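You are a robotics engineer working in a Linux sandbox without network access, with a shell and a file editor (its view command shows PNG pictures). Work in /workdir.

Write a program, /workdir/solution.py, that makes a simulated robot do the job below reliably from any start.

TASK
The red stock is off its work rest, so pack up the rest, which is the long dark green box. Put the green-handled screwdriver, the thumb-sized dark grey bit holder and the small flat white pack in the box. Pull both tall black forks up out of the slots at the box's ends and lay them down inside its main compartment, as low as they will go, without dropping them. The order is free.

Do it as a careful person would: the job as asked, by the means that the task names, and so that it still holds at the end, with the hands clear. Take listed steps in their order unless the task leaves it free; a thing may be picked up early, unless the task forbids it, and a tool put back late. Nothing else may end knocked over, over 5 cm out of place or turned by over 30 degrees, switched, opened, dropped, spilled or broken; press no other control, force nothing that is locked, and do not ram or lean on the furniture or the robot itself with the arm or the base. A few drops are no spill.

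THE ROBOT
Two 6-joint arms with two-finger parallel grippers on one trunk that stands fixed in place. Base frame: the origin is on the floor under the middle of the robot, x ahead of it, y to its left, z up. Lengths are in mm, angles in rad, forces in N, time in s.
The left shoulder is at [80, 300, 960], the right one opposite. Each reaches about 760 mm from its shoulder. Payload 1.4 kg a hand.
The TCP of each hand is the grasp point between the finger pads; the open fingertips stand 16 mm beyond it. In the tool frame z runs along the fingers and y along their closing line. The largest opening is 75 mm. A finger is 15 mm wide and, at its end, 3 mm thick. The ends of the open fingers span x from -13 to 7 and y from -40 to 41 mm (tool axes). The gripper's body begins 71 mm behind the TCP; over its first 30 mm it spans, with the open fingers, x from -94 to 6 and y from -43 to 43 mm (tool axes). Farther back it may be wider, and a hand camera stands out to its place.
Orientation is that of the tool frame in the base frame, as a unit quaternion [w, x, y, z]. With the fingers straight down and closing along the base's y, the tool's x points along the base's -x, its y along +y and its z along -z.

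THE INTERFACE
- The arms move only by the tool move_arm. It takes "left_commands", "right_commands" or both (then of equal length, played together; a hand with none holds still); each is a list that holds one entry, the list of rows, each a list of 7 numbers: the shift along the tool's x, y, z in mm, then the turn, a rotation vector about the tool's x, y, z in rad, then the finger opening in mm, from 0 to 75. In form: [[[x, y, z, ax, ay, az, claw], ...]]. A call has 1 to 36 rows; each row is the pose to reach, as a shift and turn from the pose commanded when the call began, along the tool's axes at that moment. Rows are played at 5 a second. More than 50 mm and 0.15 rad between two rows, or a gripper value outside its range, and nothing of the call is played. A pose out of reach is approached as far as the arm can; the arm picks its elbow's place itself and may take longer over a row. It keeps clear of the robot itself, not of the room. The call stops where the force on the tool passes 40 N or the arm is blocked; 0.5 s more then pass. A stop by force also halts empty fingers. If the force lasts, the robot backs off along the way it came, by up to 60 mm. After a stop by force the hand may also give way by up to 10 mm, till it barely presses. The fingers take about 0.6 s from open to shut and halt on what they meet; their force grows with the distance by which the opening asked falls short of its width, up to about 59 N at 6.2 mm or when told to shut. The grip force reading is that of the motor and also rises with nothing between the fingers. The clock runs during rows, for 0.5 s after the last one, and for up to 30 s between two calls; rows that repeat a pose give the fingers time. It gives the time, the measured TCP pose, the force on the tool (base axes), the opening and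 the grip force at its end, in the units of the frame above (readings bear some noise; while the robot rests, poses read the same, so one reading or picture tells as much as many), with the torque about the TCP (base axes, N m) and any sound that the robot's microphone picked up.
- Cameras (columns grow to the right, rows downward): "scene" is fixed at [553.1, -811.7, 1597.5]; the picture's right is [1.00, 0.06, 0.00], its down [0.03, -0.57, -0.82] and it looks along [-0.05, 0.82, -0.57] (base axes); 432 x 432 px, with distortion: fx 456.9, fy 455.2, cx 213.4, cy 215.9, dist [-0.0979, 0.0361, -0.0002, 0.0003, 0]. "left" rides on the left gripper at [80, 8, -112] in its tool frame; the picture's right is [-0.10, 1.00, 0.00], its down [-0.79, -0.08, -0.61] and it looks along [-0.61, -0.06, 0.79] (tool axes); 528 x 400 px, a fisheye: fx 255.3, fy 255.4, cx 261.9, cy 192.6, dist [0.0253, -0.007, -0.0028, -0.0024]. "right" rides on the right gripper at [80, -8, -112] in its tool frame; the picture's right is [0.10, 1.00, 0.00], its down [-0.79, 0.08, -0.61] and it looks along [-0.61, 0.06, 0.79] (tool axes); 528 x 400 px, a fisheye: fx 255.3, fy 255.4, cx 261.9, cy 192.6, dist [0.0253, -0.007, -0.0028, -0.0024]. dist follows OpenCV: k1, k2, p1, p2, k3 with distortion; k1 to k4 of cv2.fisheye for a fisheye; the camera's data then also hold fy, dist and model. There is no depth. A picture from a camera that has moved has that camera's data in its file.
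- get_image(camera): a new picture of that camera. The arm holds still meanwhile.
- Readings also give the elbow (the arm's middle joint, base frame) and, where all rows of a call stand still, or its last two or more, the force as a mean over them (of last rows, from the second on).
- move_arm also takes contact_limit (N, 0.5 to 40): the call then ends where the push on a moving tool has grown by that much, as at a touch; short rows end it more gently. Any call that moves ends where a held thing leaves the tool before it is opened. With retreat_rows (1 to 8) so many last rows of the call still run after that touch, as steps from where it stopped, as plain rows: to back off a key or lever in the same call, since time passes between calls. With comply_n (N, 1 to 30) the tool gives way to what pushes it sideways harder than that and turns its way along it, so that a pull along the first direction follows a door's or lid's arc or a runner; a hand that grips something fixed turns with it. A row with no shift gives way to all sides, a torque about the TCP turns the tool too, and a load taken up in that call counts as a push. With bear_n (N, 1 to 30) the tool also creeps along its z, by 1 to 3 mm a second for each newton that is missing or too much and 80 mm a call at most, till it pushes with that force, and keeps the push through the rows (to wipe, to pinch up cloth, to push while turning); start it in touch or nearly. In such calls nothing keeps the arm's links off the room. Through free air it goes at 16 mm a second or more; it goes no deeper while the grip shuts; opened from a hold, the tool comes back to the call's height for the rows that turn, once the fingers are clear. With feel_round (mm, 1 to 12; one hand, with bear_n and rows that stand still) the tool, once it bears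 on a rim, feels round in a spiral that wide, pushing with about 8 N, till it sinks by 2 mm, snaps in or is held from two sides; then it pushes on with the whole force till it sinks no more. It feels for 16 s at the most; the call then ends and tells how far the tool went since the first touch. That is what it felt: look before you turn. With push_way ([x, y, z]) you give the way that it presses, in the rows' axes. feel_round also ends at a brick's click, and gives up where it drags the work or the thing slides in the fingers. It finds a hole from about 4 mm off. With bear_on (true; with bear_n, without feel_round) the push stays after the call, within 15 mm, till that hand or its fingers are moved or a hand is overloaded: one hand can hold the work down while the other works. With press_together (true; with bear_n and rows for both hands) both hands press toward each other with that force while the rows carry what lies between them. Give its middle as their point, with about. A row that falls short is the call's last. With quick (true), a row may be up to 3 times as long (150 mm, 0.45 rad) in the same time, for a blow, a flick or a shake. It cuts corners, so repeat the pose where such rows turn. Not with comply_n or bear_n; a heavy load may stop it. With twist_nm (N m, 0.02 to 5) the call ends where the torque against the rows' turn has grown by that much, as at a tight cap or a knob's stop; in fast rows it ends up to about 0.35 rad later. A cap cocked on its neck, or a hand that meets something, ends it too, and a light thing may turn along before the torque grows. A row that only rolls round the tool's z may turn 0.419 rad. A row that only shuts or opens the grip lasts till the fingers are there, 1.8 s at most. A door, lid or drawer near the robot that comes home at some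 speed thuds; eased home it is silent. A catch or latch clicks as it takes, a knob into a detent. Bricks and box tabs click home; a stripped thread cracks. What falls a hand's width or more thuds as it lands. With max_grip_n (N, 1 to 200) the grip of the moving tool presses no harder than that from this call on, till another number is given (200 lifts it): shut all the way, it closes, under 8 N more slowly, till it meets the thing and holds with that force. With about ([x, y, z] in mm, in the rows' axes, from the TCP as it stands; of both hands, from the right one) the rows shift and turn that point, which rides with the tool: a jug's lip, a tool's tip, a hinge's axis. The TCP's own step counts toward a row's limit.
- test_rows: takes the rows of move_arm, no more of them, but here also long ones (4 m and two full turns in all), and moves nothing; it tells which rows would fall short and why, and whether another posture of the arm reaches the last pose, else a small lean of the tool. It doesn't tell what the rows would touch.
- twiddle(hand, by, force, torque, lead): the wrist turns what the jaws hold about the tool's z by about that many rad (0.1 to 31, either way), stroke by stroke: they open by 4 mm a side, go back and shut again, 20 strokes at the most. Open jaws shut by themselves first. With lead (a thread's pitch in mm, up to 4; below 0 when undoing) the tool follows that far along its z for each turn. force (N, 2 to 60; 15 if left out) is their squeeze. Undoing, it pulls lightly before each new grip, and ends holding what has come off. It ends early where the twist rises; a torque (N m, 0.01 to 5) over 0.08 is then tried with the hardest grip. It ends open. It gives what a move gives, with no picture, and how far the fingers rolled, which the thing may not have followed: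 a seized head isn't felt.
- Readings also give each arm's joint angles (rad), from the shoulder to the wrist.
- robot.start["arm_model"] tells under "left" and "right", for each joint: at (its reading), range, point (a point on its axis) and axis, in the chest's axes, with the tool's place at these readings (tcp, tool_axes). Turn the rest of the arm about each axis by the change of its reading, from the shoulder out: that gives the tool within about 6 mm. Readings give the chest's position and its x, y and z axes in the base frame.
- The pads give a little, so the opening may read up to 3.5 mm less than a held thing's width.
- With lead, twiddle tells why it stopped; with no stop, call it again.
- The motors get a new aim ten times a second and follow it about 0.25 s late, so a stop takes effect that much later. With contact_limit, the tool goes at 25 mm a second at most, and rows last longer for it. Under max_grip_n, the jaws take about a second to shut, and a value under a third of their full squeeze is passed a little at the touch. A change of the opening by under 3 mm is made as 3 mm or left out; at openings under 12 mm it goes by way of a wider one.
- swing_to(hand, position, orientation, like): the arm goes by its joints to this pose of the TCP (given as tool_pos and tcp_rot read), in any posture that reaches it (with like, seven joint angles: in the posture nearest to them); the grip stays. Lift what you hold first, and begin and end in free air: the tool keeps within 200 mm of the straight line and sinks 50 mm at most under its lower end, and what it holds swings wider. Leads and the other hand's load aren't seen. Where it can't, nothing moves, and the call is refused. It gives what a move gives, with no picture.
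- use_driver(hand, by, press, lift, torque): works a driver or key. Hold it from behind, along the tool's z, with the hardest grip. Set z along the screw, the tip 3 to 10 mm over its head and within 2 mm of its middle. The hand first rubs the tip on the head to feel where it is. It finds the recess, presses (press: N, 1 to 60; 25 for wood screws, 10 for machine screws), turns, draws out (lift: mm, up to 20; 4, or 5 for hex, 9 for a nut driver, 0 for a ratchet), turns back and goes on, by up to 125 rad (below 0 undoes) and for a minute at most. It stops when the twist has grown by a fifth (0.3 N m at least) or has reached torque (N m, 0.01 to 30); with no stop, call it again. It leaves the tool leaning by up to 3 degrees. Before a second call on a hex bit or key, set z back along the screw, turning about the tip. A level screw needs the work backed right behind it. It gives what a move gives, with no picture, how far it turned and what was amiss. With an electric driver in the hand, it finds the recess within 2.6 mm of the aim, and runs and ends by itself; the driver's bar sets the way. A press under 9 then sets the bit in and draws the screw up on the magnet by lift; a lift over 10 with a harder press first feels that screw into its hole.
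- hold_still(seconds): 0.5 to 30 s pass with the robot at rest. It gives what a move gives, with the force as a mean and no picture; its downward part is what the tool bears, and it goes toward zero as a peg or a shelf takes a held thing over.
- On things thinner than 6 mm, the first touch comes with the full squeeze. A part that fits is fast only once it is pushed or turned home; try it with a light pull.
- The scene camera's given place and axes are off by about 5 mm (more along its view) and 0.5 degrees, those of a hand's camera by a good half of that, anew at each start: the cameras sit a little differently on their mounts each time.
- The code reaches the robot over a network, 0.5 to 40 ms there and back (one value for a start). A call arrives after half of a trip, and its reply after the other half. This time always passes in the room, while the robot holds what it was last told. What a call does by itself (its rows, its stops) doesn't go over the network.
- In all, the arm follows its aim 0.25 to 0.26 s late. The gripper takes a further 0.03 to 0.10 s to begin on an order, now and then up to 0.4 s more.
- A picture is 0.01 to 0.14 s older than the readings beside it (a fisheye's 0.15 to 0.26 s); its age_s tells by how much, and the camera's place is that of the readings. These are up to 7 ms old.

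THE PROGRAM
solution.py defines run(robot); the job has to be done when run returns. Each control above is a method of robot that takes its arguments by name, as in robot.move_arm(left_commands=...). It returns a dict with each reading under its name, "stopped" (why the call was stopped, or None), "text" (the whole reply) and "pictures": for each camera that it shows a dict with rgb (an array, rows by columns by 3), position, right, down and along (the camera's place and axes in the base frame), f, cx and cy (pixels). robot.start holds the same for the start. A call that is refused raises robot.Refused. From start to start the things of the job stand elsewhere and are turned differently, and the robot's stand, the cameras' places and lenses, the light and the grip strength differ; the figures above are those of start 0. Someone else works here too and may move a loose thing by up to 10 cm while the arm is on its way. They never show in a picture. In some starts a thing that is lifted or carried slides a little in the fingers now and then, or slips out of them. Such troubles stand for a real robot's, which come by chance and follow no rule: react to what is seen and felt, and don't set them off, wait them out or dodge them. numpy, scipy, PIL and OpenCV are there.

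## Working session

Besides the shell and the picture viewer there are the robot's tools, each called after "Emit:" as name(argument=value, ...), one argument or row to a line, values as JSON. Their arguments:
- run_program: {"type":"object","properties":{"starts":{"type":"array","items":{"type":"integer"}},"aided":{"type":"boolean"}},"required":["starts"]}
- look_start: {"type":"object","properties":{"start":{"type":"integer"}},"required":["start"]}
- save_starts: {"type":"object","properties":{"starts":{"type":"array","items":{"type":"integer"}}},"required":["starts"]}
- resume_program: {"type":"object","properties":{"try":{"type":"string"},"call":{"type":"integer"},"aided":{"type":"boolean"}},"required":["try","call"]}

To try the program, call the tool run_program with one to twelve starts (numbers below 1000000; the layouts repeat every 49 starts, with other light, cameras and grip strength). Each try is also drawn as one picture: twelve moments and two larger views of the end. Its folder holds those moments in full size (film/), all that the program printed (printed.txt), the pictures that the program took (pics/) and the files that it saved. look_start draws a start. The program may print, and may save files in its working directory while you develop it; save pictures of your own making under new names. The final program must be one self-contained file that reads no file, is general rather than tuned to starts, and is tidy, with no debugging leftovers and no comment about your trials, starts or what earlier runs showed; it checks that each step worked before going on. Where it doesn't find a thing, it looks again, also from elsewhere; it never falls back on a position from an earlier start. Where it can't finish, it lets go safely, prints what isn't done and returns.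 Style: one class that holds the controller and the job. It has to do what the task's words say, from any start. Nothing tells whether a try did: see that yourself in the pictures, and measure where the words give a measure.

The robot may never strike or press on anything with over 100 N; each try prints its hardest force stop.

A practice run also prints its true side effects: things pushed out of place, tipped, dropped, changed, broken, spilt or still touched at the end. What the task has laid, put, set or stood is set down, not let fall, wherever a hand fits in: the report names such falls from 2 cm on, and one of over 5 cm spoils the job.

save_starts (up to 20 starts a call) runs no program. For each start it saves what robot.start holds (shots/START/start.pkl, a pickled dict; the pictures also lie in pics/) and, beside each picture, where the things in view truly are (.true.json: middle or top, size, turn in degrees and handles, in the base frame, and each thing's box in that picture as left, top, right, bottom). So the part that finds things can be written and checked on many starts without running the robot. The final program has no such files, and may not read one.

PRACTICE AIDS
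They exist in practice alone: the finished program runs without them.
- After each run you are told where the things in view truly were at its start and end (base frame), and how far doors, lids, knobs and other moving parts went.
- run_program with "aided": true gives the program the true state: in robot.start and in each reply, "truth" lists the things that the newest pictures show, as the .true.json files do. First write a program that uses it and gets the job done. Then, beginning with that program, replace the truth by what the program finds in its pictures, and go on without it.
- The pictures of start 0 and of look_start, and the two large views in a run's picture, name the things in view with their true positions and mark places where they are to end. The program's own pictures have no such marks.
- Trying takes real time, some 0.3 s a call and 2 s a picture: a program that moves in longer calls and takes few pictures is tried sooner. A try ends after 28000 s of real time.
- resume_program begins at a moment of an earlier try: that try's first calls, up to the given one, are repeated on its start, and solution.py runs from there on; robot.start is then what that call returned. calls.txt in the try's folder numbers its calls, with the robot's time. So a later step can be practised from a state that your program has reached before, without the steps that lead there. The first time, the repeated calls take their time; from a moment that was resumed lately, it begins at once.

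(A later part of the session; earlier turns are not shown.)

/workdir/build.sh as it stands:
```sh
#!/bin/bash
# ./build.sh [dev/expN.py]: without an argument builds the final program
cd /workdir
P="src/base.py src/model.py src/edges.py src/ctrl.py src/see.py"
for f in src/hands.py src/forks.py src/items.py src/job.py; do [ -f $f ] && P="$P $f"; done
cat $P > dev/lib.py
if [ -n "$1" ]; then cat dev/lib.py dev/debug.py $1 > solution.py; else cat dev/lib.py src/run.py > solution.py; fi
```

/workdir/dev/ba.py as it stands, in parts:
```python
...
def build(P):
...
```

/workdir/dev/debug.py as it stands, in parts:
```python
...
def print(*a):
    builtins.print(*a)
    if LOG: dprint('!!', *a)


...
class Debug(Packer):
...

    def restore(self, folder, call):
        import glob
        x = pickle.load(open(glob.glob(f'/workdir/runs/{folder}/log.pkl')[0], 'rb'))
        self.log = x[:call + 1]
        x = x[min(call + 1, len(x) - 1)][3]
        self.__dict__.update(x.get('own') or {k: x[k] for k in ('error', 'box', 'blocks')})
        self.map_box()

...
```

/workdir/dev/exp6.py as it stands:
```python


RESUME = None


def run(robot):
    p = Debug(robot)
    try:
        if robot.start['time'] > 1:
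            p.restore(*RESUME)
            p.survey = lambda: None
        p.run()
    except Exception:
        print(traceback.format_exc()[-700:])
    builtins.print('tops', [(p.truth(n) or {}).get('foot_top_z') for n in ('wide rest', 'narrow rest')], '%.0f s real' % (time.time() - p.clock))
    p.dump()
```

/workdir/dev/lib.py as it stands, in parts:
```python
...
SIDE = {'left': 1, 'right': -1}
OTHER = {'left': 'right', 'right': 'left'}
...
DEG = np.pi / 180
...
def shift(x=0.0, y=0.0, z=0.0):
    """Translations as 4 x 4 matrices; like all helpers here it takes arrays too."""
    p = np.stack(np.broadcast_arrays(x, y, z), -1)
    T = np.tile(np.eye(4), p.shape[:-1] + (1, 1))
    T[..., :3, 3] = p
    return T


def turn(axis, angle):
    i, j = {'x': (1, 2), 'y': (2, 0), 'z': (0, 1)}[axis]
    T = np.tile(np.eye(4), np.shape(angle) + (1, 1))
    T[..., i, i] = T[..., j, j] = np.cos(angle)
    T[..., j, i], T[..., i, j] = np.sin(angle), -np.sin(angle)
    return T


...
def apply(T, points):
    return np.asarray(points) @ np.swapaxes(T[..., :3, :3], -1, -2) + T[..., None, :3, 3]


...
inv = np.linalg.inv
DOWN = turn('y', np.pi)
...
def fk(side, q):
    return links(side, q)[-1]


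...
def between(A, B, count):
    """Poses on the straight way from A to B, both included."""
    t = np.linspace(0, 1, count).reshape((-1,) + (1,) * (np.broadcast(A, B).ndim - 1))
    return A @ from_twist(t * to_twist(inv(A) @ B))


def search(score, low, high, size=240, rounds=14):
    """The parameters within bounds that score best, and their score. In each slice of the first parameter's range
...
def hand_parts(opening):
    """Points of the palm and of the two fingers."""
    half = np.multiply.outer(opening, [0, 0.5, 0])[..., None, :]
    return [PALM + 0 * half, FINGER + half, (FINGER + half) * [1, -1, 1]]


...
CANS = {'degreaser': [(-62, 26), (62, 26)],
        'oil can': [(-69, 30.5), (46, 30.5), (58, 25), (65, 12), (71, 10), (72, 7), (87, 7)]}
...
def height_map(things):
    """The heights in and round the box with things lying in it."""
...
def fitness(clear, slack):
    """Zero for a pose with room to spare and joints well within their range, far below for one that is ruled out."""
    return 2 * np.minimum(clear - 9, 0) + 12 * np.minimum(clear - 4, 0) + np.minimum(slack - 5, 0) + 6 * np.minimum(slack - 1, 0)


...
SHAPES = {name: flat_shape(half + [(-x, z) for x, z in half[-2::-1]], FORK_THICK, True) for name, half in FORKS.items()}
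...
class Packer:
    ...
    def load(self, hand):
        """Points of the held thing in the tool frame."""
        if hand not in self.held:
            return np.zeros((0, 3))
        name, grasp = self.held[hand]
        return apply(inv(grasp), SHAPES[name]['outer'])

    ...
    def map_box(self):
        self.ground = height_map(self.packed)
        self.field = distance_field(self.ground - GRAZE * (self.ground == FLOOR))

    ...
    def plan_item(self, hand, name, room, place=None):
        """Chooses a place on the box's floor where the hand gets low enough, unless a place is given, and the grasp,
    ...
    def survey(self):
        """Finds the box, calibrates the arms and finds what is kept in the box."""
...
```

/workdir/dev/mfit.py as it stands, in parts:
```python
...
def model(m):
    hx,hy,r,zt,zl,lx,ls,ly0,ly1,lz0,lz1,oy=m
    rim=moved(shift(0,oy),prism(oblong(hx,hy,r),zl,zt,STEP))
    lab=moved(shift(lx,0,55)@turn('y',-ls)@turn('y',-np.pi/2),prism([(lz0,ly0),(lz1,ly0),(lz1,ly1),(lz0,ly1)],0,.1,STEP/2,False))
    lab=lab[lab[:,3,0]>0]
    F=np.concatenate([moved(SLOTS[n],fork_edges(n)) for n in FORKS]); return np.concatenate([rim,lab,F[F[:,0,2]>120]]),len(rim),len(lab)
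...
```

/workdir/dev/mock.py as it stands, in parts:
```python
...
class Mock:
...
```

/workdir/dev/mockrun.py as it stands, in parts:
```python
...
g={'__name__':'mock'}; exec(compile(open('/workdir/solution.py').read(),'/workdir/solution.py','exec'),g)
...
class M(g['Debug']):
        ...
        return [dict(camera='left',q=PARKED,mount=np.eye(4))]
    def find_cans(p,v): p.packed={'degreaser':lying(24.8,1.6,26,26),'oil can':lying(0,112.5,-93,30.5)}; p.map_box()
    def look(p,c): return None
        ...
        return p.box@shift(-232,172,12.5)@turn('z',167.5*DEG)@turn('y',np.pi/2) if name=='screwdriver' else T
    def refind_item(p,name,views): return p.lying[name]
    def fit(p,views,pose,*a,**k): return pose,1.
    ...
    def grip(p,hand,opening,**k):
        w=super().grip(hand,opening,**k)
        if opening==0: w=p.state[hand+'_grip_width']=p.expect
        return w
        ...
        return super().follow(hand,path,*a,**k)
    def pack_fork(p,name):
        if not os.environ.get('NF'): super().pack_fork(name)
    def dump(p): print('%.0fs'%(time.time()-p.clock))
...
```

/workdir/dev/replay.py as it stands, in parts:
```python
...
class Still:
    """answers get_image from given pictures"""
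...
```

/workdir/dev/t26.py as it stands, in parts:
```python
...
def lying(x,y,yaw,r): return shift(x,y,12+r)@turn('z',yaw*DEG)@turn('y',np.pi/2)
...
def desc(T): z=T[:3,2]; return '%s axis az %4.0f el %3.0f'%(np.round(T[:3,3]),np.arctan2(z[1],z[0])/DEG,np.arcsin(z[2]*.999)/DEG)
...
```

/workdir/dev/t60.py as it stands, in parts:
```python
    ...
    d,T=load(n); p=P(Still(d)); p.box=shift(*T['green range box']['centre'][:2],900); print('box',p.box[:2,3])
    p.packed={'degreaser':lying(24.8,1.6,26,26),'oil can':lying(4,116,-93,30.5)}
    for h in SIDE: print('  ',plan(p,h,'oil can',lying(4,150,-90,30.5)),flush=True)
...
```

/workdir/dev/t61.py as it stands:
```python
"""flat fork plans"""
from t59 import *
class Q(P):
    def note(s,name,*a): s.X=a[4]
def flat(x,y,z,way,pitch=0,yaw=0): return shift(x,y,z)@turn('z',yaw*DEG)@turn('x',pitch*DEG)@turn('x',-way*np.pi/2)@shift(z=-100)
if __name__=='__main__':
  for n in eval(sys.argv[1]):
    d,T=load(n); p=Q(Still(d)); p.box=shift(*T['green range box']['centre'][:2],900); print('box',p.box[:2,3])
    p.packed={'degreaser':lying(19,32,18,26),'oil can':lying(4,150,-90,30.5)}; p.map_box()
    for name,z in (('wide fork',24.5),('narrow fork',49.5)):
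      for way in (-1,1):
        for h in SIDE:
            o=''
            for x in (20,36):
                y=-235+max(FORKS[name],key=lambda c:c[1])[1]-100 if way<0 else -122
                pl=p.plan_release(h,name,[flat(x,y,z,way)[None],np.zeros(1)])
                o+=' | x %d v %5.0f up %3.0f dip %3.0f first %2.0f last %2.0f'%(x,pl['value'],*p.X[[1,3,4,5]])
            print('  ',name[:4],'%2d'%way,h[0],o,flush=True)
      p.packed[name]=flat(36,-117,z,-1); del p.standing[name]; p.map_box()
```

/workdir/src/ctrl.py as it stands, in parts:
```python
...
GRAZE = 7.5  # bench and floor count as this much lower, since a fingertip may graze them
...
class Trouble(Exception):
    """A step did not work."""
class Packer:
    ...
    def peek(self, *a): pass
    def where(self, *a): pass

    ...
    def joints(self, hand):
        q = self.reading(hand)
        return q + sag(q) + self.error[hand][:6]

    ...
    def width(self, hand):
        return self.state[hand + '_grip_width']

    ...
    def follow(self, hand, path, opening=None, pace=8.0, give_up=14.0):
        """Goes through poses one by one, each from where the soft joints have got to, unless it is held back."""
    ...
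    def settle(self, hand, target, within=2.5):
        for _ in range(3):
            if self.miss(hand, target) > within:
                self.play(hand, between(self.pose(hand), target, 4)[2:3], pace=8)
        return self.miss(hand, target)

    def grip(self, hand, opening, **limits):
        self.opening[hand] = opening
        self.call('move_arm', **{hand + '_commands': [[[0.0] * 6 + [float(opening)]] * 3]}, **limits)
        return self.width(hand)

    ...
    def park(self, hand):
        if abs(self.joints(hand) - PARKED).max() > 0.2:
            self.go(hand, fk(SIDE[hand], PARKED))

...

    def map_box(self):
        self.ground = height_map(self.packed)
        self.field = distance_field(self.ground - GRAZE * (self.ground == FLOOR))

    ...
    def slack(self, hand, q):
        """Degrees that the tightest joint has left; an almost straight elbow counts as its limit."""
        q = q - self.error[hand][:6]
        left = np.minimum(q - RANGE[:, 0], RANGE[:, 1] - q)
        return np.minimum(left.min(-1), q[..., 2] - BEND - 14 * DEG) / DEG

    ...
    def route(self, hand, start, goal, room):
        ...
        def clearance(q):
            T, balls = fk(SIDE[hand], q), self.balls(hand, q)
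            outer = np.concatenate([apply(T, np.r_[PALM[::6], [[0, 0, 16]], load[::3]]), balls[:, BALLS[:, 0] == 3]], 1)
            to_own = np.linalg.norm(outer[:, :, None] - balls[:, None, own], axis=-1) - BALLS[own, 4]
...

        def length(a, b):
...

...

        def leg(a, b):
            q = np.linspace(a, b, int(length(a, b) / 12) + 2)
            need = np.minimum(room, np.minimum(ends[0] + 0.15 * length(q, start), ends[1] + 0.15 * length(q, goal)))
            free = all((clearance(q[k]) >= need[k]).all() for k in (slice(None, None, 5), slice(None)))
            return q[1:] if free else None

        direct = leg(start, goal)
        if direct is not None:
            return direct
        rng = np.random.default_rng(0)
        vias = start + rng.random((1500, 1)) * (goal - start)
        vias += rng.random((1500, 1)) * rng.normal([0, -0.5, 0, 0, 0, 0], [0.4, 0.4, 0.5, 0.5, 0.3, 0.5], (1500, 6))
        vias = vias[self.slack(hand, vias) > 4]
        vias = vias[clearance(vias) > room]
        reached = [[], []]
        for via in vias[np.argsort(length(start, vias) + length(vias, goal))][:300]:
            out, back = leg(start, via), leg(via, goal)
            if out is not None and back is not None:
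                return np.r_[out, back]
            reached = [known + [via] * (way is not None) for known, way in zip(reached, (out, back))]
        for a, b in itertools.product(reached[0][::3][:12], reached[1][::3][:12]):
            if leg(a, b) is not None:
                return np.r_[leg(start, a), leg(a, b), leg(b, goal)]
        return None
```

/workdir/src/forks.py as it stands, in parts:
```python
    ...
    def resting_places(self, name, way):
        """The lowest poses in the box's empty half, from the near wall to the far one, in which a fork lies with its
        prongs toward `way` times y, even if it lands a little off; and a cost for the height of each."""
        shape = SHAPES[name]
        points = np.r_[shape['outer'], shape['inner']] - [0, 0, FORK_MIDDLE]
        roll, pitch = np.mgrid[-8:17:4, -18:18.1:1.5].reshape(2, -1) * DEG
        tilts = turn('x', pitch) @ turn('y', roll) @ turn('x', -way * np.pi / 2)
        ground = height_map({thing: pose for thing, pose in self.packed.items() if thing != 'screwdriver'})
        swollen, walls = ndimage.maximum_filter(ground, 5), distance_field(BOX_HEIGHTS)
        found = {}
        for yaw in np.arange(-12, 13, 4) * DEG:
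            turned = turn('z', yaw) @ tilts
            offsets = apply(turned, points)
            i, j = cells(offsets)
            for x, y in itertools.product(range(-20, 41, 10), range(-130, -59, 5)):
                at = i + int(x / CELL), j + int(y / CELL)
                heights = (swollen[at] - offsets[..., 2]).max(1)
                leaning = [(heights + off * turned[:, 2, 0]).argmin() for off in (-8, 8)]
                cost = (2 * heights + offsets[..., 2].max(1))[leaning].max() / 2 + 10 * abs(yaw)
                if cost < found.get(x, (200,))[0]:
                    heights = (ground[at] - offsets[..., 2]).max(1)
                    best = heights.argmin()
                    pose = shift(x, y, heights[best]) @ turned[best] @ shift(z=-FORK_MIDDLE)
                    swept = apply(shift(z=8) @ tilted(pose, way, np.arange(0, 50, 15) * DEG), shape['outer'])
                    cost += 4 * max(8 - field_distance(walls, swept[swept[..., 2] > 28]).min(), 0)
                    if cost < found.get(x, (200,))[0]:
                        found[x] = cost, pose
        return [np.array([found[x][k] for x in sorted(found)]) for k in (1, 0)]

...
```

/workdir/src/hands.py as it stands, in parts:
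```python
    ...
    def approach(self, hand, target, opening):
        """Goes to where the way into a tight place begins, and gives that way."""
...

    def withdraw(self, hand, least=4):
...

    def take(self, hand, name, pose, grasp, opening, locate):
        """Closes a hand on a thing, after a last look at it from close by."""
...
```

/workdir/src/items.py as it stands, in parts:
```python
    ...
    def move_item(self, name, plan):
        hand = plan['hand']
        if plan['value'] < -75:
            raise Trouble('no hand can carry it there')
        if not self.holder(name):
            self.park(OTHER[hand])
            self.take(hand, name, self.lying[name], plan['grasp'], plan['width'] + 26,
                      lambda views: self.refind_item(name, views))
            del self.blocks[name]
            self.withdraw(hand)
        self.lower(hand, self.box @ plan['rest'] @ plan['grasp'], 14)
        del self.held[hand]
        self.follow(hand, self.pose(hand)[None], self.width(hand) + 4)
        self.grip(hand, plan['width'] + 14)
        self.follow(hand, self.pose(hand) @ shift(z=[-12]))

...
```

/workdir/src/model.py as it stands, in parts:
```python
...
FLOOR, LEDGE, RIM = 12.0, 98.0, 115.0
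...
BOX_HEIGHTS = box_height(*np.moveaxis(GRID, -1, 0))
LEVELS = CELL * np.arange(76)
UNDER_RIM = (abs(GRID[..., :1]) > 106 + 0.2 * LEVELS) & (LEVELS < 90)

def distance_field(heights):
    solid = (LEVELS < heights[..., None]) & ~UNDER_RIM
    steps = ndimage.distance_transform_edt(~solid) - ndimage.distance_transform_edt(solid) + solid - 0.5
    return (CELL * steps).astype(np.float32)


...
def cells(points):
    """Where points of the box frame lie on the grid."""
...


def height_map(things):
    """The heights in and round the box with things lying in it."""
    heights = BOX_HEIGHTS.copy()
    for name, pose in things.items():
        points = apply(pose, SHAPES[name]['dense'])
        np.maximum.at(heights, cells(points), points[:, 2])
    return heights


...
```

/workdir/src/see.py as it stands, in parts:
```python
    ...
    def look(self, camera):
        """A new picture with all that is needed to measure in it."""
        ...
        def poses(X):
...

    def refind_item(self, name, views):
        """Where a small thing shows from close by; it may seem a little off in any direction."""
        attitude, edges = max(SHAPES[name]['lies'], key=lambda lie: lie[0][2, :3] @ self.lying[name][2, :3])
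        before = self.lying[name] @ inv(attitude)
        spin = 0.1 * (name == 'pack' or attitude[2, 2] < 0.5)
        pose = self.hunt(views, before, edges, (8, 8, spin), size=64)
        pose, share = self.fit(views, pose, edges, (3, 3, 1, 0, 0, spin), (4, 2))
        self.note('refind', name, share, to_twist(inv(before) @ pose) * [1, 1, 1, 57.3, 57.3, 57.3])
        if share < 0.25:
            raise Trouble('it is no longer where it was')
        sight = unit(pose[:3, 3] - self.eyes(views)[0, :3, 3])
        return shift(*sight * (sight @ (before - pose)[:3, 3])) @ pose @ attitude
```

```bash
cd /workdir; cat > dev/t62.py <<'EOF'
"""screwdriver beside a flat fork"""
from t61 import *
class R(P):
    def note(s,name,*a): s.X=a[3]
for n in eval(sys.argv[1]):
    d,T=load(n); p=R(Still(d)); p.box=shift(*T['green range box']['centre'][:2],900); print('box',p.box[:2,3])
    p.packed={'degreaser':lying(10,29,22,26),'oil can':lying(4,150,-90,30.5),'wide fork':flat(38,-117,24.5,-1)}; p.map_box()
    p.lying['screwdriver']=p.box@shift(-232,172,12.5)@turn('z',167.5*DEG)@turn('y',np.pi/2)
    for room in (((-85,-30),(-190,-60)),((-85,-30),(50,190))):
        for h in SIDE:
          for free in (0,1):
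            p.held={}
            if free: p.lying['screwdriver']=shift(p.box[0,3]-215,SIDE[h]*150,912.5)@turn('z',167.5*DEG)@turn('y',np.pi/2)
            else: p.lying['screwdriver']=p.box@shift(-232,172,12.5)@turn('z',167.5*DEG)@turn('y',np.pi/2)
            pl=p.plan_item(h,'screwdriver',room); B=p.box@pl['rest']@pl['grasp']
            if pl['value']>-90: print('  ',room[1],h[0],'relayed'*free,'v %4.0f'%pl['value'],desc(pl['rest']),'fall %2.0f tilt %2.0f'%(p.X[-1],np.arccos(-B[2,2])/DEG),np.round(p.room(h,B,pl['width']+14)),flush=True)
EOF
cd dev; export OMP_NUM_THREADS=1; (python t62.py "[14,11,9]" > /tmp/a.txt 2>&1 &) ; python t62.py "[0,3,37,4]" > /tmp/b.txt 2>&1; cat /tmp/a.txt /tmp/b.txt
```

```text
box [680. 110.]
   (-190, -60) l  v  -69 [-31. -61.  67.] axis az -130 el -16 fall 25 tilt 43 [5. 5.]
   (-190, -60) l relayed v  -87 [-34. -60.  79.] axis az  131 el -27 fall 19 tilt 45 [4. 5.]
   (-190, -60) r relayed v  -86 [ -33. -166.   79.] axis az -133 el -26 fall 21 tilt 45 [5. 4.]
   (50, 190) l  v  -62 [-47.  52.  57.] axis az -125 el  15 fall 24 tilt 30 [5. 5.]
   (50, 190) l relayed v  -72 [-46.  53.  61.] axis az -127 el  25 fall 23 tilt 30 [5. 5.]
box [680. -90.]
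   (-190, -60) r  v  -31 [-35. -99.  45.] axis az  -86 el   0 fall 21 tilt 29 [7. 5.]
   (-190, -60) r relayed v  -42 [ -31. -187.   47.] axis az   98 el  10 fall 18 tilt 36 [7. 7.]
   (50, 190) l  v  -81 [-31. 112.  74.] axis az -130 el -18 fall 28 tilt 48 [5. 7.]
   (50, 190) l relayed v  -88 [-30. 134.  76.] axis az -134 el -20 fall 27 tilt 47 [6. 6.]
   (50, 190) r  v  -55 [-64.  66.  50.] axis az   -6 el  49 fall  3 tilt 43 [9. 5.]
box [680. 160.]
   (-190, -60) l  v  -53 [ -34. -126.   57.] axis az   88 el  -9 fall 26 tilt 48 [6. 5.]
   (-190, -60) l relayed v  -74 [-30. -61.  62.] axis az -131 el -11 fall 28 tilt 38 [4. 5.]
   (-190, -60) r relayed v  -86 [ -44. -129.   84.] axis az  122 el -31 fall 18 tilt 53 [8. 5.]
   (50, 190) l  v  -59 [-45.  52.  58.] axis az -125 el  12 fall 28 tilt 30 [7. 6.]
   (50, 190) l relayed v  -68 [-45.  53.  60.] axis az -110 el  24 fall 23 tilt 25 [5. 6.]
box [630. -40.]
   (-190, -60) l  v  -58 [-41. -82.  64.] axis az  102 el -15 fall 23 tilt 67 [7. 5.]
   (-190, -60) r  v  -30 [-36. -83.  48.] axis az  -85 el   0 fall 24 tilt 36 [ 9. 26.]
   (-190, -60) r relayed v  -36 [ -34. -132.   48.] axis az   93 el   9 fall 20 tilt 32 [9. 7.]
   (50, 190) l  v  -64 [-38.  93.  73.] axis az  124 el -18 fall 27 tilt 37 [7. 5.]
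   (50, 190) l relayed v  -72 [-35.  84.  70.] axis az  128 el -16 fall 28 tilt 36 [5. 4.]
   (50, 190) r  v  -50 [-63.  94.  48.] axis az  -34 el  33 fall  7 tilt 41 [9. 5.]
   (50, 190) r relayed v  -67 [-55.  88.  65.] axis az -101 el -15 fall 24 tilt 57 [4. 6.]
box [630.  60.]
   (-190, -60) l  v  -30 [-48. -75.  39.] axis az  100 el  -3 fall 16 tilt 53 [6. 6.]
   (-190, -60) l relayed v  -46 [ -38. -169.   54.] axis az  100 el -11 fall 20 tilt 64 [9. 5.]
   (-190, -60) r relayed v  -41 [ -33. -151.   49.] axis az  103 el   8 fall 21 tilt 37 [8. 9.]
   (50, 190) l  v  -35 [-51.  82.  49.] axis az   83 el  -2 fall 26 tilt 23 [8. 5.]
   (50, 190) l relayed v  -49 [-59. 111.  55.] axis az  -93 el  13 fall 23 tilt 12 [7. 5.]
   (50, 190) r relayed v  -80 [-54.  84.  75.] axis az -100 el -22 fall 23 tilt 73 [4. 5.]
box [680.  10.]
   (-190, -60) r relayed v  -81 [ -36. -144.   76.] axis az  129 el -20 fall 27 tilt 42 [ 4. 10.]
   (50, 190) l  v  -70 [-31.  75.  72.] axis az -131 el -17 fall 28 tilt 41 [9. 6.]
   (50, 190) l relayed v  -77 [-34.  90.  76.] axis az  131 el -21 fall 26 tilt 41 [6. 5.]
box [630. 110.]
   (-190, -60) l  v  -31 [-49. -70.  44.] axis az  100 el  -0 fall 20 tilt 51 [8. 6.]
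   (-190, -60) l relayed v  -38 [ -34. -176.   48.] axis az   92 el -11 fall 14 tilt 54 [9. 8.]
   (-190, -60) r relayed v  -78 [ -46. -113.   65.] axis az  154 el  31 fall 24 tilt 33 [10.  5.]
   (50, 190) l  v  -34 [-57.  83.  48.] axis az   88 el  -0 fall 24 tilt 16 [6. 6.]
   (50, 190) l relayed v  -42 [-57. 103.  46.] axis az  -96 el  10 fall 16 tilt 11 [4. 5.]
```

```bash
cd /workdir
cat > src/cans.py <<'EOF'

    # Making room

    def best_tool(self, poses, score, low, high):
        """The hand that does best, and the tool's pose for it."""
        found = {hand: search(lambda X: score(hand, X), low, high, 240, 30) for hand in SIDE}
        hand = max(found, key=lambda hand: found[hand][1])
        self.note('tool', hand, found[hand][1], found[hand][0])
        if found[hand][1] < -60:
            raise Trouble('no hand gets to it')
        self.park(OTHER[hand])
        return hand, poses(found[hand][0][None])[0]

    def draw_can(self, name, distance):
        """Grips a can and draws it along the floor, base first."""
        pose = self.box @ self.packed[name]
        place = pose @ shift(z=-distance)
        attitude = shift(*-pose[:3, 3]) @ pose

        def grasps(X):
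            flip, along, about, lean, depth = X.T
            tool = turn('z', np.arctan2(pose[1, 2], pose[0, 2]) + np.pi * np.floor(flip)) @ turn('x', about) @ turn('y', lean)
            return shift(z=along) @ inv(attitude) @ tool @ DOWN @ shift(3, 0, -depth)

        def score(hand, X):
            value = fitness(*self.room(hand, np.array([pose, place])[:, None] @ grasps(X), 75.0)).min(0)
            return value - 0.03 * abs(X[:, 1]) - 0.3 * X[:, 4]

        self.map_box(name)
        hand, grasp = self.best_tool(grasps, score, (0, -55, -1, -1, 0), (1.99, 35, 1, 1, 8))
        self.map_box()
        self.take(hand, name, pose, grasp, 75.0, lambda views: self.refind(name, pose, views))
        goal = shift(*(place - pose)[:3, 3]) @ self.pose(hand)
        self.follow(hand, between(self.pose(hand), goal, 6)[1:], give_up=25)
        self.settle(hand, goal)
        self.where('can')
        self.packed[name] = inv(self.box) @ self.pose(hand) @ inv(self.held.pop(hand)[1])
        self.follow(hand, self.pose(hand)[None], self.width(hand) + 4)
        self.grip(hand, 75)
        self.map_box()
        self.withdraw(hand)
        return hand

    def roll_can(self, name, distance):
        """Pushes a can's near end toward the box's left end with the closed fingertips."""
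        pose, (half, radius) = self.packed[name], CANS[name][-1]
        frame = self.box @ shift(*pose[:3, 3]) @ turn('z', np.arctan(pose[1, 2] / pose[0, 2]))

        def touches(X):
            heading, tilt, roll, along, height = X.T
            T = shift(along, 0, height) @ turn('z', heading) @ turn('y', -tilt) @ DOWN @ turn('z', roll) @ shift(3, 0, -16)
            x, y, z = np.moveaxis(apply(T, np.concatenate(hand_parts(0.0))), -1, 0)
            ahead = np.where((abs(z) < radius) & (abs(x) < half + 8), y + np.sqrt(abs(radius ** 2 - z ** 2)), -radius)
            first = np.arange(len(X)), ahead.argmax(1)
            return shift(y=-ahead[first]) @ T, abs(z[first]) + 0.3 * abs(x[first] + 0.65 * half)

        def score(hand, X):
            T, off = touches(X)
            return fitness(*self.room(hand, frame @ shift(y=[[-10], [distance]]) @ T, 0.0)).min(0) - off

        self.map_box(name)
        hand, touch = self.best_tool(lambda X: touches(X)[0], score, (-2, 0, -2.5, 15 - half, -12), (1.5, 1.2, 2.5, 0, 5))
        self.map_box()
        self.grip(hand, 0)
        stroke = frame @ shift(y=np.r_[-10, np.linspace(0, distance, 7)]) @ touch
        way = self.approach(hand, stroke[0], 0.0)
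        seen = self.refind(name, self.box @ pose, [self.look(hand)])
        way, stroke = (shift(*(seen - self.box @ pose)[:3, 3]) @ path for path in (way, stroke))
        if not self.follow(hand, way[1:]) or self.settle(hand, way[-1]) > 7:
            raise Trouble('the hand does not get to it')
        self.follow(hand, stroke[1:], give_up=20)
        self.where('can')
        self.packed[name] = inv(self.box) @ self.pose(hand) @ inv(frame @ touch) @ self.box @ pose
        self.map_box()
        self.withdraw(hand)
        self.grip(hand, 75)
        return hand
EOF
python - <<'EOF'
import re
s=open('/workdir/src/ctrl.py').read()
s=s.replace('''    def map_box(self):
        self.ground = height_map(self.packed)
''','''    def map_box(self, without=None):
        self.ground = height_map({name: pose for name, pose in self.packed.items() if name != without})
''')
open('/workdir/src/ctrl.py','w').write(s)
s=open('/workdir/src/see.py').read()
s=s.replace('''    def refind_item(self, name, views):
        """Where a small thing shows from close by; it may seem a little off in any direction."""
        attitude, edges = max(SHAPES[name]['lies'], key=lambda lie: lie[0][2, :3] @ self.lying[name][2, :3])
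        before = self.lying[name] @ inv(attitude)
''','''    def refind(self, name, pose, views):
        """Where a small thing or a can shows from close by; it may seem a little off in any direction."""
        attitude, edges = max(SHAPES[name]['lies'], key=lambda lie: lie[0][2, :3] @ pose[2, :3])
        before = pose @ inv(attitude)
''')
open('/workdir/src/see.py','w').write(s)
s=open('/workdir/src/items.py').read()
s=s.replace("self.refind_item(name, views)","self.refind(name, self.lying[name], views)")
open('/workdir/src/items.py','w').write(s)
s=open('/workdir/build.sh').read()
s=s.replace("src/hands.py src/forks.py","src/hands.py src/cans.py src/forks.py")
open('/workdir/build.sh','w').write(s)
s=open('/workdir/dev/mockrun.py').read()
s=s.replace("def refind_item(p,name,views): return p.lying[name]","def refind(p,name,pose,views): return pose")
s=s.replace("lying(0,112.5,-93,30.5)","lying(4,116,-93,30.5)")
s=s.replace("if opening==0: w=","if opening==0 and k: w=")
open('/workdir/dev/mockrun.py','w').write(s)
EOF
cat > dev/exp7.py <<'EOF'


def run(robot):
    p = Debug(robot)
    try:
        if robot.start['time'] > 1:
            bx, by = robot.start['truth'] and [t for t in robot.start['truth'] if 'range box' in t['name']][0]['centre'][:2]
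            p.restore(*{(680, 110): ('017_start106', 51), (680, -90): ('017_start109', 51), (630, 60): ('017_start104', 51), (630, -40): ('017_start103', 51)}[bx, by])
        else:
            p.survey()
        hand = p.draw_can('oil can', 36)
        p.peek(hand, 'can', 'range box', 'jag', 'button')
        hand = p.roll_can('degreaser', 36)
        p.peek(hand, 'can', 'range box', 'jag', 'button')
        for hand in SIDE: p.park(hand)
        p.peek(None, 'can', 'range box', 'jag', 'button')
    except Exception:
        print(traceback.format_exc()[-700:])
    p.dump()
EOF
./build.sh dev/exp7.py; cd dev; export OMP_NUM_THREADS=1; sed -i 's/    def pack_fork(p,name):/    def peek(p,*a): pass\n    def pack_fork(p,name):/' mockrun.py; (V=1 python mockrun.py 14 11 9 > /tmp/a.txt 2>&1 &) ; V=1 python mockrun.py 0 3 37 4 > /tmp/b.txt 2>&1; cat /tmp/a.txt /tmp/b.txt | cut -c1-150; grep -n "# cans" ../runs/017_start10[3469]/debug.txt -B1 | cut -c1-220
```

```text
START 14
   # tool left -4.283691185429886 [ 0.1 32.2  0.6 -0.   8. ]
   follow left [ 27  22  17  13   9   6   3 -37] slack 5 13s
   follow left [ -899 -1084 -1276 -1422 -1510] slack 7 14s
   follow left [-682] slack 13 14s
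   follow left [ 2  6 10 13 18 22 27] slack 9 17s
   # tool left -11.023451709817241 [ -1.3   1.    0.7 -43.   -9.4]
   follow left [44 41 36 32 28 22 13  3] slack 6 27s
   follow left [  -3   -8  -13  -25  -39  -69 -101] slack 13 27s
   follow left [ 9 17 23 28 35 38 44 50] slack 9 30s
30s
START 11
   # tool right -33.260568080037736 [ 0.6 35.   0.8  0.4  8. ]
   follow right [ 24  18  13   9   6   5   0 -83] slack 7 12s
   follow right [ -914 -1105 -1304 -1456 -1546] slack 1 12s
   follow right [-782] slack 1 12s
   follow right [ 0  3  6  9 12 18 24 29] slack -0 15s
   # tool right -0.0041917090860341235 [  0.1   0.7   2.  -40.5  -1. ]
   follow right [48 45 38 31 24 19 13  4] slack 5 26s
   follow right [ -20  -52  -98 -160 -220 -273 -306] slack 9 26s
   follow right [ 7 16 24 31 36 40 44 48] slack 9 30s
30s
START 9
   # tool left -3.1210750270654097 [ 0.3 25.8  0.6  0.1  7.7]
   follow left [ 25  19  14  10   8   3 -32] slack 5 13s
   follow left [ -897 -1083 -1271 -1418 -1503] slack 6 13s
   follow left [-684] slack 10 13s
   follow left [ 3  7 11 15 18 23 29] slack 8 17s
   # tool left -9.783589866028155 [ -1.2   1.    0.7 -40.6 -11.8]
   follow left [46 43 38 34 29 24 14  3] slack 7 28s
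   follow left [  -3  -10  -16  -30  -50  -84 -123] slack 21 28s
   follow left [ 9 19 24 30 35 40 47 50] slack 10 31s
31s
START 0
   # tool left -7.998037597680934 [ 0.  28.1  0.7  0.   8. ]
   follow left [77 77 76 76] slack 6 19s
   follow left [ 26  21  17  11   9   7   2 -60] slack 5 22s
   follow left [ -921 -1104 -1290 -1438 -1524] slack 9 22s
   follow left [-725] slack 21 22s
   follow left [ 2  6  9 12 18 21 26 32] slack 9 25s
   # tool right -0.007376431141017292 [  0.3   0.6   2.3 -40.5  -2.4]
   follow left [39 45 50 56] slack 9 36s
   follow right [48 46 38 32 26 19 13  4] slack 13 45s
   follow right [ -20  -52 -104 -166 -224 -280 -324] slack 12 45s
   follow right [ 7 17 26 33 41 49 53 56 58] slack 11 48s
51s
START 3
   # tool left -2.358772082024474 [ 0.  32.5  0.5  0.   4.6]
   follow left [ 32  27  22  18  13   7   3 -23] slack 5 15s
   follow left [ -905 -1091 -1286 -1430 -1518] slack 8 15s
   follow left [-769] slack 16 15s
   follow left [ 3  6 11 17 21 25 30 35] slack 10 18s
   # tool right -0.004843954894971869 [  0.1   0.7   1.9 -24.4 -10.5]
   follow right [77 77 76 76] slack 6 37s
   follow right [54 47 42 36 30 25 20 13  6] slack 8 41s
   follow right [ -20  -74 -156 -260 -386 -488 -546] slack 12 41s
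   follow right [ 7 17 24 30 37 43 47 50 54] slack 8 44s
48s
START 37
   # tool left -11.782632916167657 [ 1.4 33.8 -0.7 -0.2  8. ]
   follow left [ 24  19  12   8   6   4   1 -63] slack 5 14s
   follow left [ -904 -1087 -1273 -1418 -1501] slack 8 14s
   follow left [-678] slack 16 14s
   follow left [ 1  4  6 10 15 19 24 29] slack 8 18s
   # tool right -3.068584764918335 [  0.2   0.8   2.  -29.2  -0.9]
   follow right [43 37 30 25 19 14  6] slack 5 33s
   follow right [ -15  -56 -117 -201 -299 -380 -431] slack 8 33s
   follow right [ 8 17 24 29 32 37 42 46] slack 8 37s
40s
START 4
   # tool left -1.6504718679695523 [0.1 0.4 0.5 0.2 5.5]
   follow left [ 35  30  25  20  13   7   3 -20] slack 5 13s
   follow left [ -910 -1090 -1279 -1429 -1520] slack 7 13s
   follow left [-783] slack 15 13s
   follow left [ 3  7 12 18 24 29 34 39] slack 8 17s
   # tool right -0.008762566577654595 [  0.4   0.8   2.  -37.7  -1.1]
   follow right [77 77 76 76] slack 6 31s
   follow right [76 75 75 75] slack 5 35s
   follow right [74 74 74 74] slack 5 39s
Traceback (most recent call last):
  File "/workdir/solution.py", line 1528, in run
    hand = p.roll_can('degreaser', 36)
  File "/workdir/solution.py", line 1098, in roll_can
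    way = self.approach(hand, stroke[0], 0.0)
  File "/workdir/solution.py", line 998, in approach
    self.go(hand, way[0])
    ~~~~~~~^^^^^^^^^^^^^^
  File "/workdir/solution.py", line 616, in go
    raise Trouble(f'the {hand} arm does not get through')
mock.Trouble: the right arm does not get through

39s
../runs/017_start103/debug.txt-54- 52  260s get_image {'camera': 'scene'}
../runs/017_start103/debug.txt:55:   # cans {'degreaser': (array([21.5,  0.6, 38.5]), np.float64(26.3032212257664)), 'oil can': (array([  1.1, 114.1,  42.6]), np.float64(-93.50322612632459))}
--
../runs/017_start104/debug.txt-54- 52  231s get_image {'camera': 'scene'}
../runs/017_start104/debug.txt:55:   # cans {'degreaser': (array([23. ,  1.4, 38.4]), np.float64(-153.61592050421342)), 'oil can': (array([ -0.7, 114.4,  42.7]), np.float64(-93.2831901167818))}
--
../runs/017_start106/debug.txt-55- 53  247s get_image {'camera': 'scene'}
../runs/017_start106/debug.txt:56:   # cans {'degreaser': (array([22.9,  0.4, 38.3]), np.float64(26.202392375695442)), 'oil can': (array([ -1.7, 113.2,  42.6]), np.float64(-93.01738698510623))}
--
../runs/017_start109/debug.txt-55- 53  241s get_image {'camera': 'scene'}
../runs/017_start109/debug.txt:56:   # cans {'degreaser': (array([22.4,  0.4, 38.3]), np.float64(-153.63363633522584)), 'oil can': (array([ -0.1, 112.9,  42.5]), np.float64(-93.00094175153154))}
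```

```bash
cd /workdir; python - <<'EOF'
s=open('/workdir/src/model.py').read()
s=s.replace('''def distance_field(heights):
    solid = (LEVELS < heights[..., None]) & ~UNDER_RIM
''','''def distance_field(heights, undersides=0 * BOX_HEIGHTS):
    hollow = (LEVELS >= BOX_HEIGHTS[..., None]) & (LEVELS < undersides[..., None])
    solid = (LEVELS < heights[..., None]) & ~hollow & ~UNDER_RIM
''')
s=s.replace('''    """The heights in and round the box with things lying in it."""
    heights = BOX_HEIGHTS.copy()
    for name, pose in things.items():
        points = apply(pose, SHAPES[name]['dense'])
        np.maximum.at(heights, cells(points), points[:, 2])
    return heights
''','''    """The heights in and round the box with things lying in it, and those of the things' undersides."""
    heights, undersides = BOX_HEIGHTS.copy(), BOX_HEIGHTS + 200
    for name, pose in things.items():
        points = apply(pose, SHAPES[name]['dense'])
        np.maximum.at(heights, cells(points), points[:, 2])
        np.minimum.at(undersides, cells(points), points[:, 2])
    return heights, undersides
''')
open('/workdir/src/model.py','w').write(s)
s=open('/workdir/src/ctrl.py').read()
s=s.replace('''        self.ground = height_map({name: pose for name, pose in self.packed.items() if name != without})
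        self.field = distance_field(self.ground - GRAZE * (self.ground == FLOOR))
''','''        self.ground, undersides = height_map({name: pose for name, pose in self.packed.items() if name != without})
        self.field = distance_field(self.ground - GRAZE * (self.ground == FLOOR), undersides)
''')
open('/workdir/src/ctrl.py','w').write(s)
s=open('/workdir/src/forks.py').read()
s=s.replace("ground = height_map({thing","ground, _ = height_map({thing")
open('/workdir/src/forks.py','w').write(s)
EOF
./build.sh dev/exp7.py; cd dev; cat > t63.py <<'EOF'
import sys; sys.argv=sys.argv[:1]
exec(open('mockrun.py').read())
class N(M):
    def route(p,hand,a,b,room):
        r=super().route(hand,a,b,room)
        if r is None:
            print('no route',hand,a/DEG,b/DEG,(inv(p.box)@fk(SIDE[hand],b))[:3,3],p.joints(OTHER[hand])/DEG)
            q=np.linspace(a,b,14); T=fk(SIDE[hand],q); print(p.room(hand,T,0.)[0]); print((inv(p.box)@T)[:,:3,3].round().T); raise SystemExit
        return r
g['Debug']=N
np.set_printoptions(precision=0,suppress=True,linewidth=200)
g['run'](Mock(4))
EOF
V=1 python t63.py
```

```text
   # tool left -1.6504718679695523 [0. 0. 0. 0. 5.]
   follow left [34 29 24 20 12  7  6  2] slack 5 15s
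   follow left [ -311  -510  -725  -894 -1014] slack 8 15s
   follow left [-680] slack 15 15s
   follow left [ 5  7 12 18 24 29 34 39] slack 8 20s
   # tool right -0.008762566577654595 [  0.   1.   2. -38.  -1.]
no route right [-25. -25.  85.  80.  90.   0.] [ 27.  51.  40.  44.  87. 108.] [-15. -70. 128.] [-25. -25.  85.  80.  90.   0.]
[  77.   79.   81.   82.   82.   82.   82.   76.   26. -122. -114. -145.    7.   47.]
[[-378. -339. -298. -258. -218. -180. -144. -111.  -83.  -58.  -39.  -25.  -17.  -15.]
 [-498. -490. -477. -460. -437. -410. -379. -343. -303. -260. -215. -167. -119.  -70.]
 [ 265.  269.  270.  269.  266.  260.  252.  242.  229.  213.  195.  175.  152.  128.]]
```

```bash
cd /workdir; python - <<'EOF'
s=open('/workdir/src/ctrl.py').read()
old=s[s.index("        def leg(a, b):"):s.index("        return None\n",s.index("        def leg(a, b):"))]
new='''        def leg(a, b):
            return np.linspace(a, b, int(length(a, b) / 12) + 2)[1:]

        def free(q):
            need = np.minimum(room, np.minimum(ends[0] + 0.15 * length(q, start), ends[1] + 0.15 * length(q, goal)))
            return all((clearance(q[k]) >= need[k]).all() for k in (slice(None, None, 5), slice(None)))

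        if free(leg(start, goal)):
            return leg(start, goal)
        rng = np.random.default_rng(0)
        vias = start + rng.uniform(-0.2, 1.2, (1500, 1)) * (goal - start)
        vias += rng.random((1500, 1)) * rng.normal([0, -0.5, 0, 0, 0, 0], [0.4, 0.4, 0.5, 0.5, 0.3, 0.5], (1500, 6))
        vias = vias[self.slack(hand, vias) > 4]
        vias = vias[clearance(vias) > room]
        trees = [[start]], [[goal]]  # chains of vias that can be reached from either end
        for via in vias[np.argsort(length(start, vias) + length(vias, goal))]:
            for tree in trees:
                for chain in (tree[0], min(tree, key=lambda chain: length(chain[-1], via))):
                    if free(leg(chain[-1], via)):
                        tree.append(chain + [via])
                        break
            out, back = (tree[-1] for tree in trees)
            if out[-1] is back[-1]:
                chain = out + back[-2::-1]
                return np.concatenate([leg(a, b) for a, b in zip(chain, chain[1:])])
'''
s=s.replace(old,new)
open('/workdir/src/ctrl.py','w').write(s)
EOF
./build.sh dev/exp7.py; cd dev; (V=1 python mockrun.py 0 3  > /tmp/a.txt 2>&1 &) ; V=1 python mockrun.py 4 11 > /tmp/b.txt 2>&1; sleep 8; cat /tmp/a.txt /tmp/b.txt | cut -c1-150; for s in 103 104 106 109; do grep -n "^ 5[1-4] " ../runs/017_start$s/debug.txt | cut -c1-80; sed -n '52,55p' ../runs/017_start$s/calls.txt | cut -c1-80; done
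```

```text
START 0
   # tool left -7.998037597680934 [ 0.  28.1  0.7  0.   8. ]
   follow left [25 21 17 11  9  5  4 -5] slack 5 16s
   follow left [ -325  -528  -741  -905 -1012] slack 9 16s
   follow left [-601] slack 21 16s
   follow left [ 6  6  7 11 17 21 26 32] slack 9 19s
   # tool right -0.007376431141017292 [  0.3   0.6   2.3 -40.5  -2.4]
   follow right [48 46 38 32 26 19 13  5] slack 13 36s
   follow right [ -18  -48  -95 -153 -216 -277 -321] slack 12 36s
   follow right [ 7 17 26 33 40 48 53 54 56] slack 12 39s
41s
START 3
   # tool left -2.358772082024474 [ 0.  32.5  0.5  0.   4.6]
   follow left [33 27 22 19 13  7  5  2] slack 5 12s
   follow left [ -325  -529  -744  -910 -1017] slack 8 12s
   follow left [-612] slack 16 12s
   follow left [ 6  7 11 18 21 26 31 36] slack 10 15s
   # tool right -0.004843954894971869 [  0.1   0.7   1.9 -24.4 -10.5]
   follow right [53 47 41 35 30 26 21 14  6] slack 7 27s
   follow right [ -12  -53 -115 -186 -265 -340 -377] slack 12 27s
   follow right [ 8 17 24 30 37 43 46 49 53] slack 8 30s
33s
START 4
   # tool left -1.6504718679695523 [0.1 0.4 0.5 0.2 5.5]
   follow left [34 29 24 20 12  7  6  2] slack 5 15s
   follow left [ -311  -510  -725  -894 -1014] slack 8 15s
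   follow left [-680] slack 15 15s
   follow left [ 5  7 12 18 24 29 34 39] slack 8 19s
   # tool right -0.008762566577654595 [  0.4   0.8   2.  -37.7  -1.1]
   follow right [43 35 28 23 17 13  7] slack 10 35s
   follow right [  -6  -37  -80 -139 -206 -270 -319] slack 12 35s
   follow right [ 8 17 24 31 34 40 42 45] slack 9 39s
45s
START 11
   # tool right -33.2519204532476 [ 0.9 35.   0.8  0.4  8. ]
   follow right [ 24  19  14  10   8   6   4 -22] slack 8 14s
   follow right [ -320  -522  -736  -903 -1016] slack 1 14s
   follow right [-658] slack 1 14s
   follow right [ 5  7  7 10 13 18 24 29 33] slack 7 18s
   # tool right -0.0041917090860341235 [  0.1   0.7   2.  -40.5  -1. ]
   follow right [48 45 38 31 24 19 13  4] slack 5 29s
   follow right [ -18  -47  -89 -149 -210 -270 -302] slack 9 29s
   follow right [ 7 16 24 31 36 40 44 48] slack 9 33s
33s
52: 51  239s r n 28 at [-373.2 -351.1  263.4] q [-25. -25.  85.  80.  90.  -0.] 
54: 52  260s get_image {'camera': 'scene'}
56: 53  534s r n 19 at [-273.9 -348.4  144.3] q [-33.   1.  94.  77.  75.  77.] 
57: 54  535s hold_still {'seconds': 0.7}
52 132.5 s get_image
53 166.8 s move_arm
54 168.1 s hold_still
55 168.1 s get_image
52: 51  208s r n 25 at [-371.9 -447.8  261.4] q [-24. -25.  85.  80.  91.   1.] 
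54: 52  231s get_image {'camera': 'scene'}
56: 53  498s r n 16 at [-239.6 -336.1  146. ] q [-13.   4.  90.  75.  72.  75.] 
57: 54  498s hold_still {'seconds': 0.7}
52 136.5 s get_image
53 170.2 s move_arm
54 171.4 s hold_still
55 171.4 s get_image
52: 51  216s get_image {'camera': 'right'}
53: 52  226s r n 32 at [-433.1 -497.1  261.6] q [-26. -26.  86.  79.  89.  -0.] 
55: 53  247s get_image {'camera': 'scene'}
57: 54  397s r n 17 at [-259.  -332.2  141.9] q [-2. 12. 82. 75. 73. 91.] F [-4.
52 138.8 s move_arm
53 142.4 s get_image
54 170.6 s move_arm
55 171.8 s hold_still
52: 51  204s get_image {'camera': 'right'}
53: 52  218s r n 28 at [-429.5 -305.   261.6] q [-25. -25.  85.  80.  89.  -0.] 
55: 53  241s get_image {'camera': 'scene'}
57: 54  458s r n 28 at [-272.5 -251.4  139.5] q [   9.   -4.  104.   60.  108. -
52 136.6 s move_arm
53 140.6 s get_image
54 176.7 s move_arm
55 177.9 s hold_still
```

```bash
cd /workdir; python - <<'EOF'
s=open('/workdir/dev/debug.py').read()
old=s[s.index("    def restore("):s.index("    def peek(")]
new='''    def restore(self, skip=0):
        """takes over the own state of the logged run that has these very readings, from `skip` pictures later"""
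        import glob, os
        for f in sorted(glob.glob('/workdir/runs/*/calls.txt'), reverse=True):
            folder = os.path.dirname(f)
            if not any(k in folder for k in RESUME): continue
            x = pickle.load(open(folder + '/log.pkl', 'rb'))
            for i, (n, _, r, _) in enumerate(x):
                if n != 'get_image' and abs(r.get('time', -9) - self.state['time']) < 0.3 and all(
                        np.allclose(r[h + '_joint angles'], self.state[h + '_joint angles'], atol=0.01) for h in SIDE):
                    self.log = x[:i + 1]
                    self.__dict__.update(x[min(i + 1 + skip, len(x) - 1)][3]['own'])
                    self.lag = x[min(i + 1, len(x) - 1)][3]['own']['lag']
                    self.map_box()
                    builtins.print('restored', folder, i)
                    return
        raise RuntimeError('no log found')

'''
s=s.replace(old,new)
open('/workdir/dev/debug.py','w').write(s)
s=open('/workdir/dev/exp7.py').read()
a=s.index("            bx, by"); b=s.index("        else:")
s=s[:a]+"            p.restore(1)\n"+s[b:]
s="\n\nRESUME = ['017_start103', '017_start104', '017_start106', '017_start109']\n"+s
open('/workdir/dev/exp7.py','w').write(s)
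s=open('/workdir/dev/exp6.py').read()
s=s.replace("p.restore(*RESUME)","p.restore(SKIP)").replace("RESUME = None","RESUME, SKIP = [], 0")
open('/workdir/dev/exp6.py','w').write(s)
EOF
./build.sh dev/exp7.py
```

```text
(no output)
```

Emit:
resume_program(
  try="017_start106",
  call=52,
  aided=true,
)

```text
start 106: the program ran to its end; ended at 247 s after 64 calls; force stops 0; side effects: none; picture: runs/019_start106/film.png
truly, at the start (base frame, mm): green hex driver middle [421.0, 286.0, 911.0], turned -90.0 degrees; green range box middle [680.0, 110.0, 957.0], turned -90.0 degrees; grey bit holder middle [516.0, 46.0, 926.0], turned -129.0 degrees; white patch pack middle [416.0, -112.0, 925.0], turned 84.0 degrees; narrow rest fork middle [678.0, -150.0, 1065.0], turned -90.0 degrees; wide rest fork middle [678.0, 363.0, 1059.0], turned -90.0 degrees; yellow rag middle [490.0, 565.0, 946.0], its own corners [[479.0, 496.0, 933.0], [476.0, 615.0, 902.0], [509.0, 614.0, 901.0], [538.0, 538.0, 972.0]], 42% lying open; bore solvent bottle middle [500.0, 550.0, 940.0], turned -90.0 degrees; top tool unit drawer middle [612.0, 515.0, 779.0], slid to 0.0 (shut 0.0, open 475.0); job card middle [672.0, 680.0, 900.0], its own corners [[631.0, 741.0, 900.0], [637.0, 615.0, 900.0], [713.0, 619.0, 900.0], [707.0, 745.0, 900.0]], 100% lying open; right counter cupboard door middle [414.0, -382.0, 511.0], turned to 0.0 degrees (shut 0.0, open 108.0); steel parts tray middle [700.0, -370.0, 909.0], turned -94.0 degrees; second tool unit drawer middle [612.0, 515.0, 635.0], slid to 0.0 (shut 0.0, open 475.0)
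truly, at the end (base frame, mm): green hex driver middle [421.0, 286.0, 911.0], turned -90.0 degrees; green range box middle [680.0, 110.0, 957.0], turned -90.0 degrees; grey bit holder middle [516.0, 46.0, 926.0], turned -129.0 degrees; white patch pack middle [416.0, -112.0, 925.0], turned 84.0 degrees; narrow rest fork middle [678.0, -149.0, 1065.0], turned -90.0 degrees; wide rest fork middle [678.0, 364.0, 1059.0], turned -90.0 degrees; yellow rag middle [490.0, 565.0, 946.0], its own corners [[479.0, 496.0, 933.0], [476.0, 615.0, 902.0], [509.0, 614.0, 901.0], [538.0, 538.0, 972.0]], 42% lying open; bore solvent bottle middle [500.0, 550.0, 940.0], turned -90.0 degrees
truly, parts that move: top tool unit drawer slides from 0 (shut) to 475 (open) mm: 0 at the start, 0 to 0 on the way, 0 at the end; right counter cupboard door turns from 0 (shut) to 108 (open) degrees: 0 at the start, 0 to 0 on the way, 0 at the end; second tool unit drawer slides from 0 (shut) to 475 (open) mm: 0 at the start, 0 to 0 on the way, 0 at the end; oil spray button slides from 0 (shut) to 3 (open) mm: -0 at the start, -0 to -0 on the way, -0 at the end
restored /workdir/runs/017_start106 52
```

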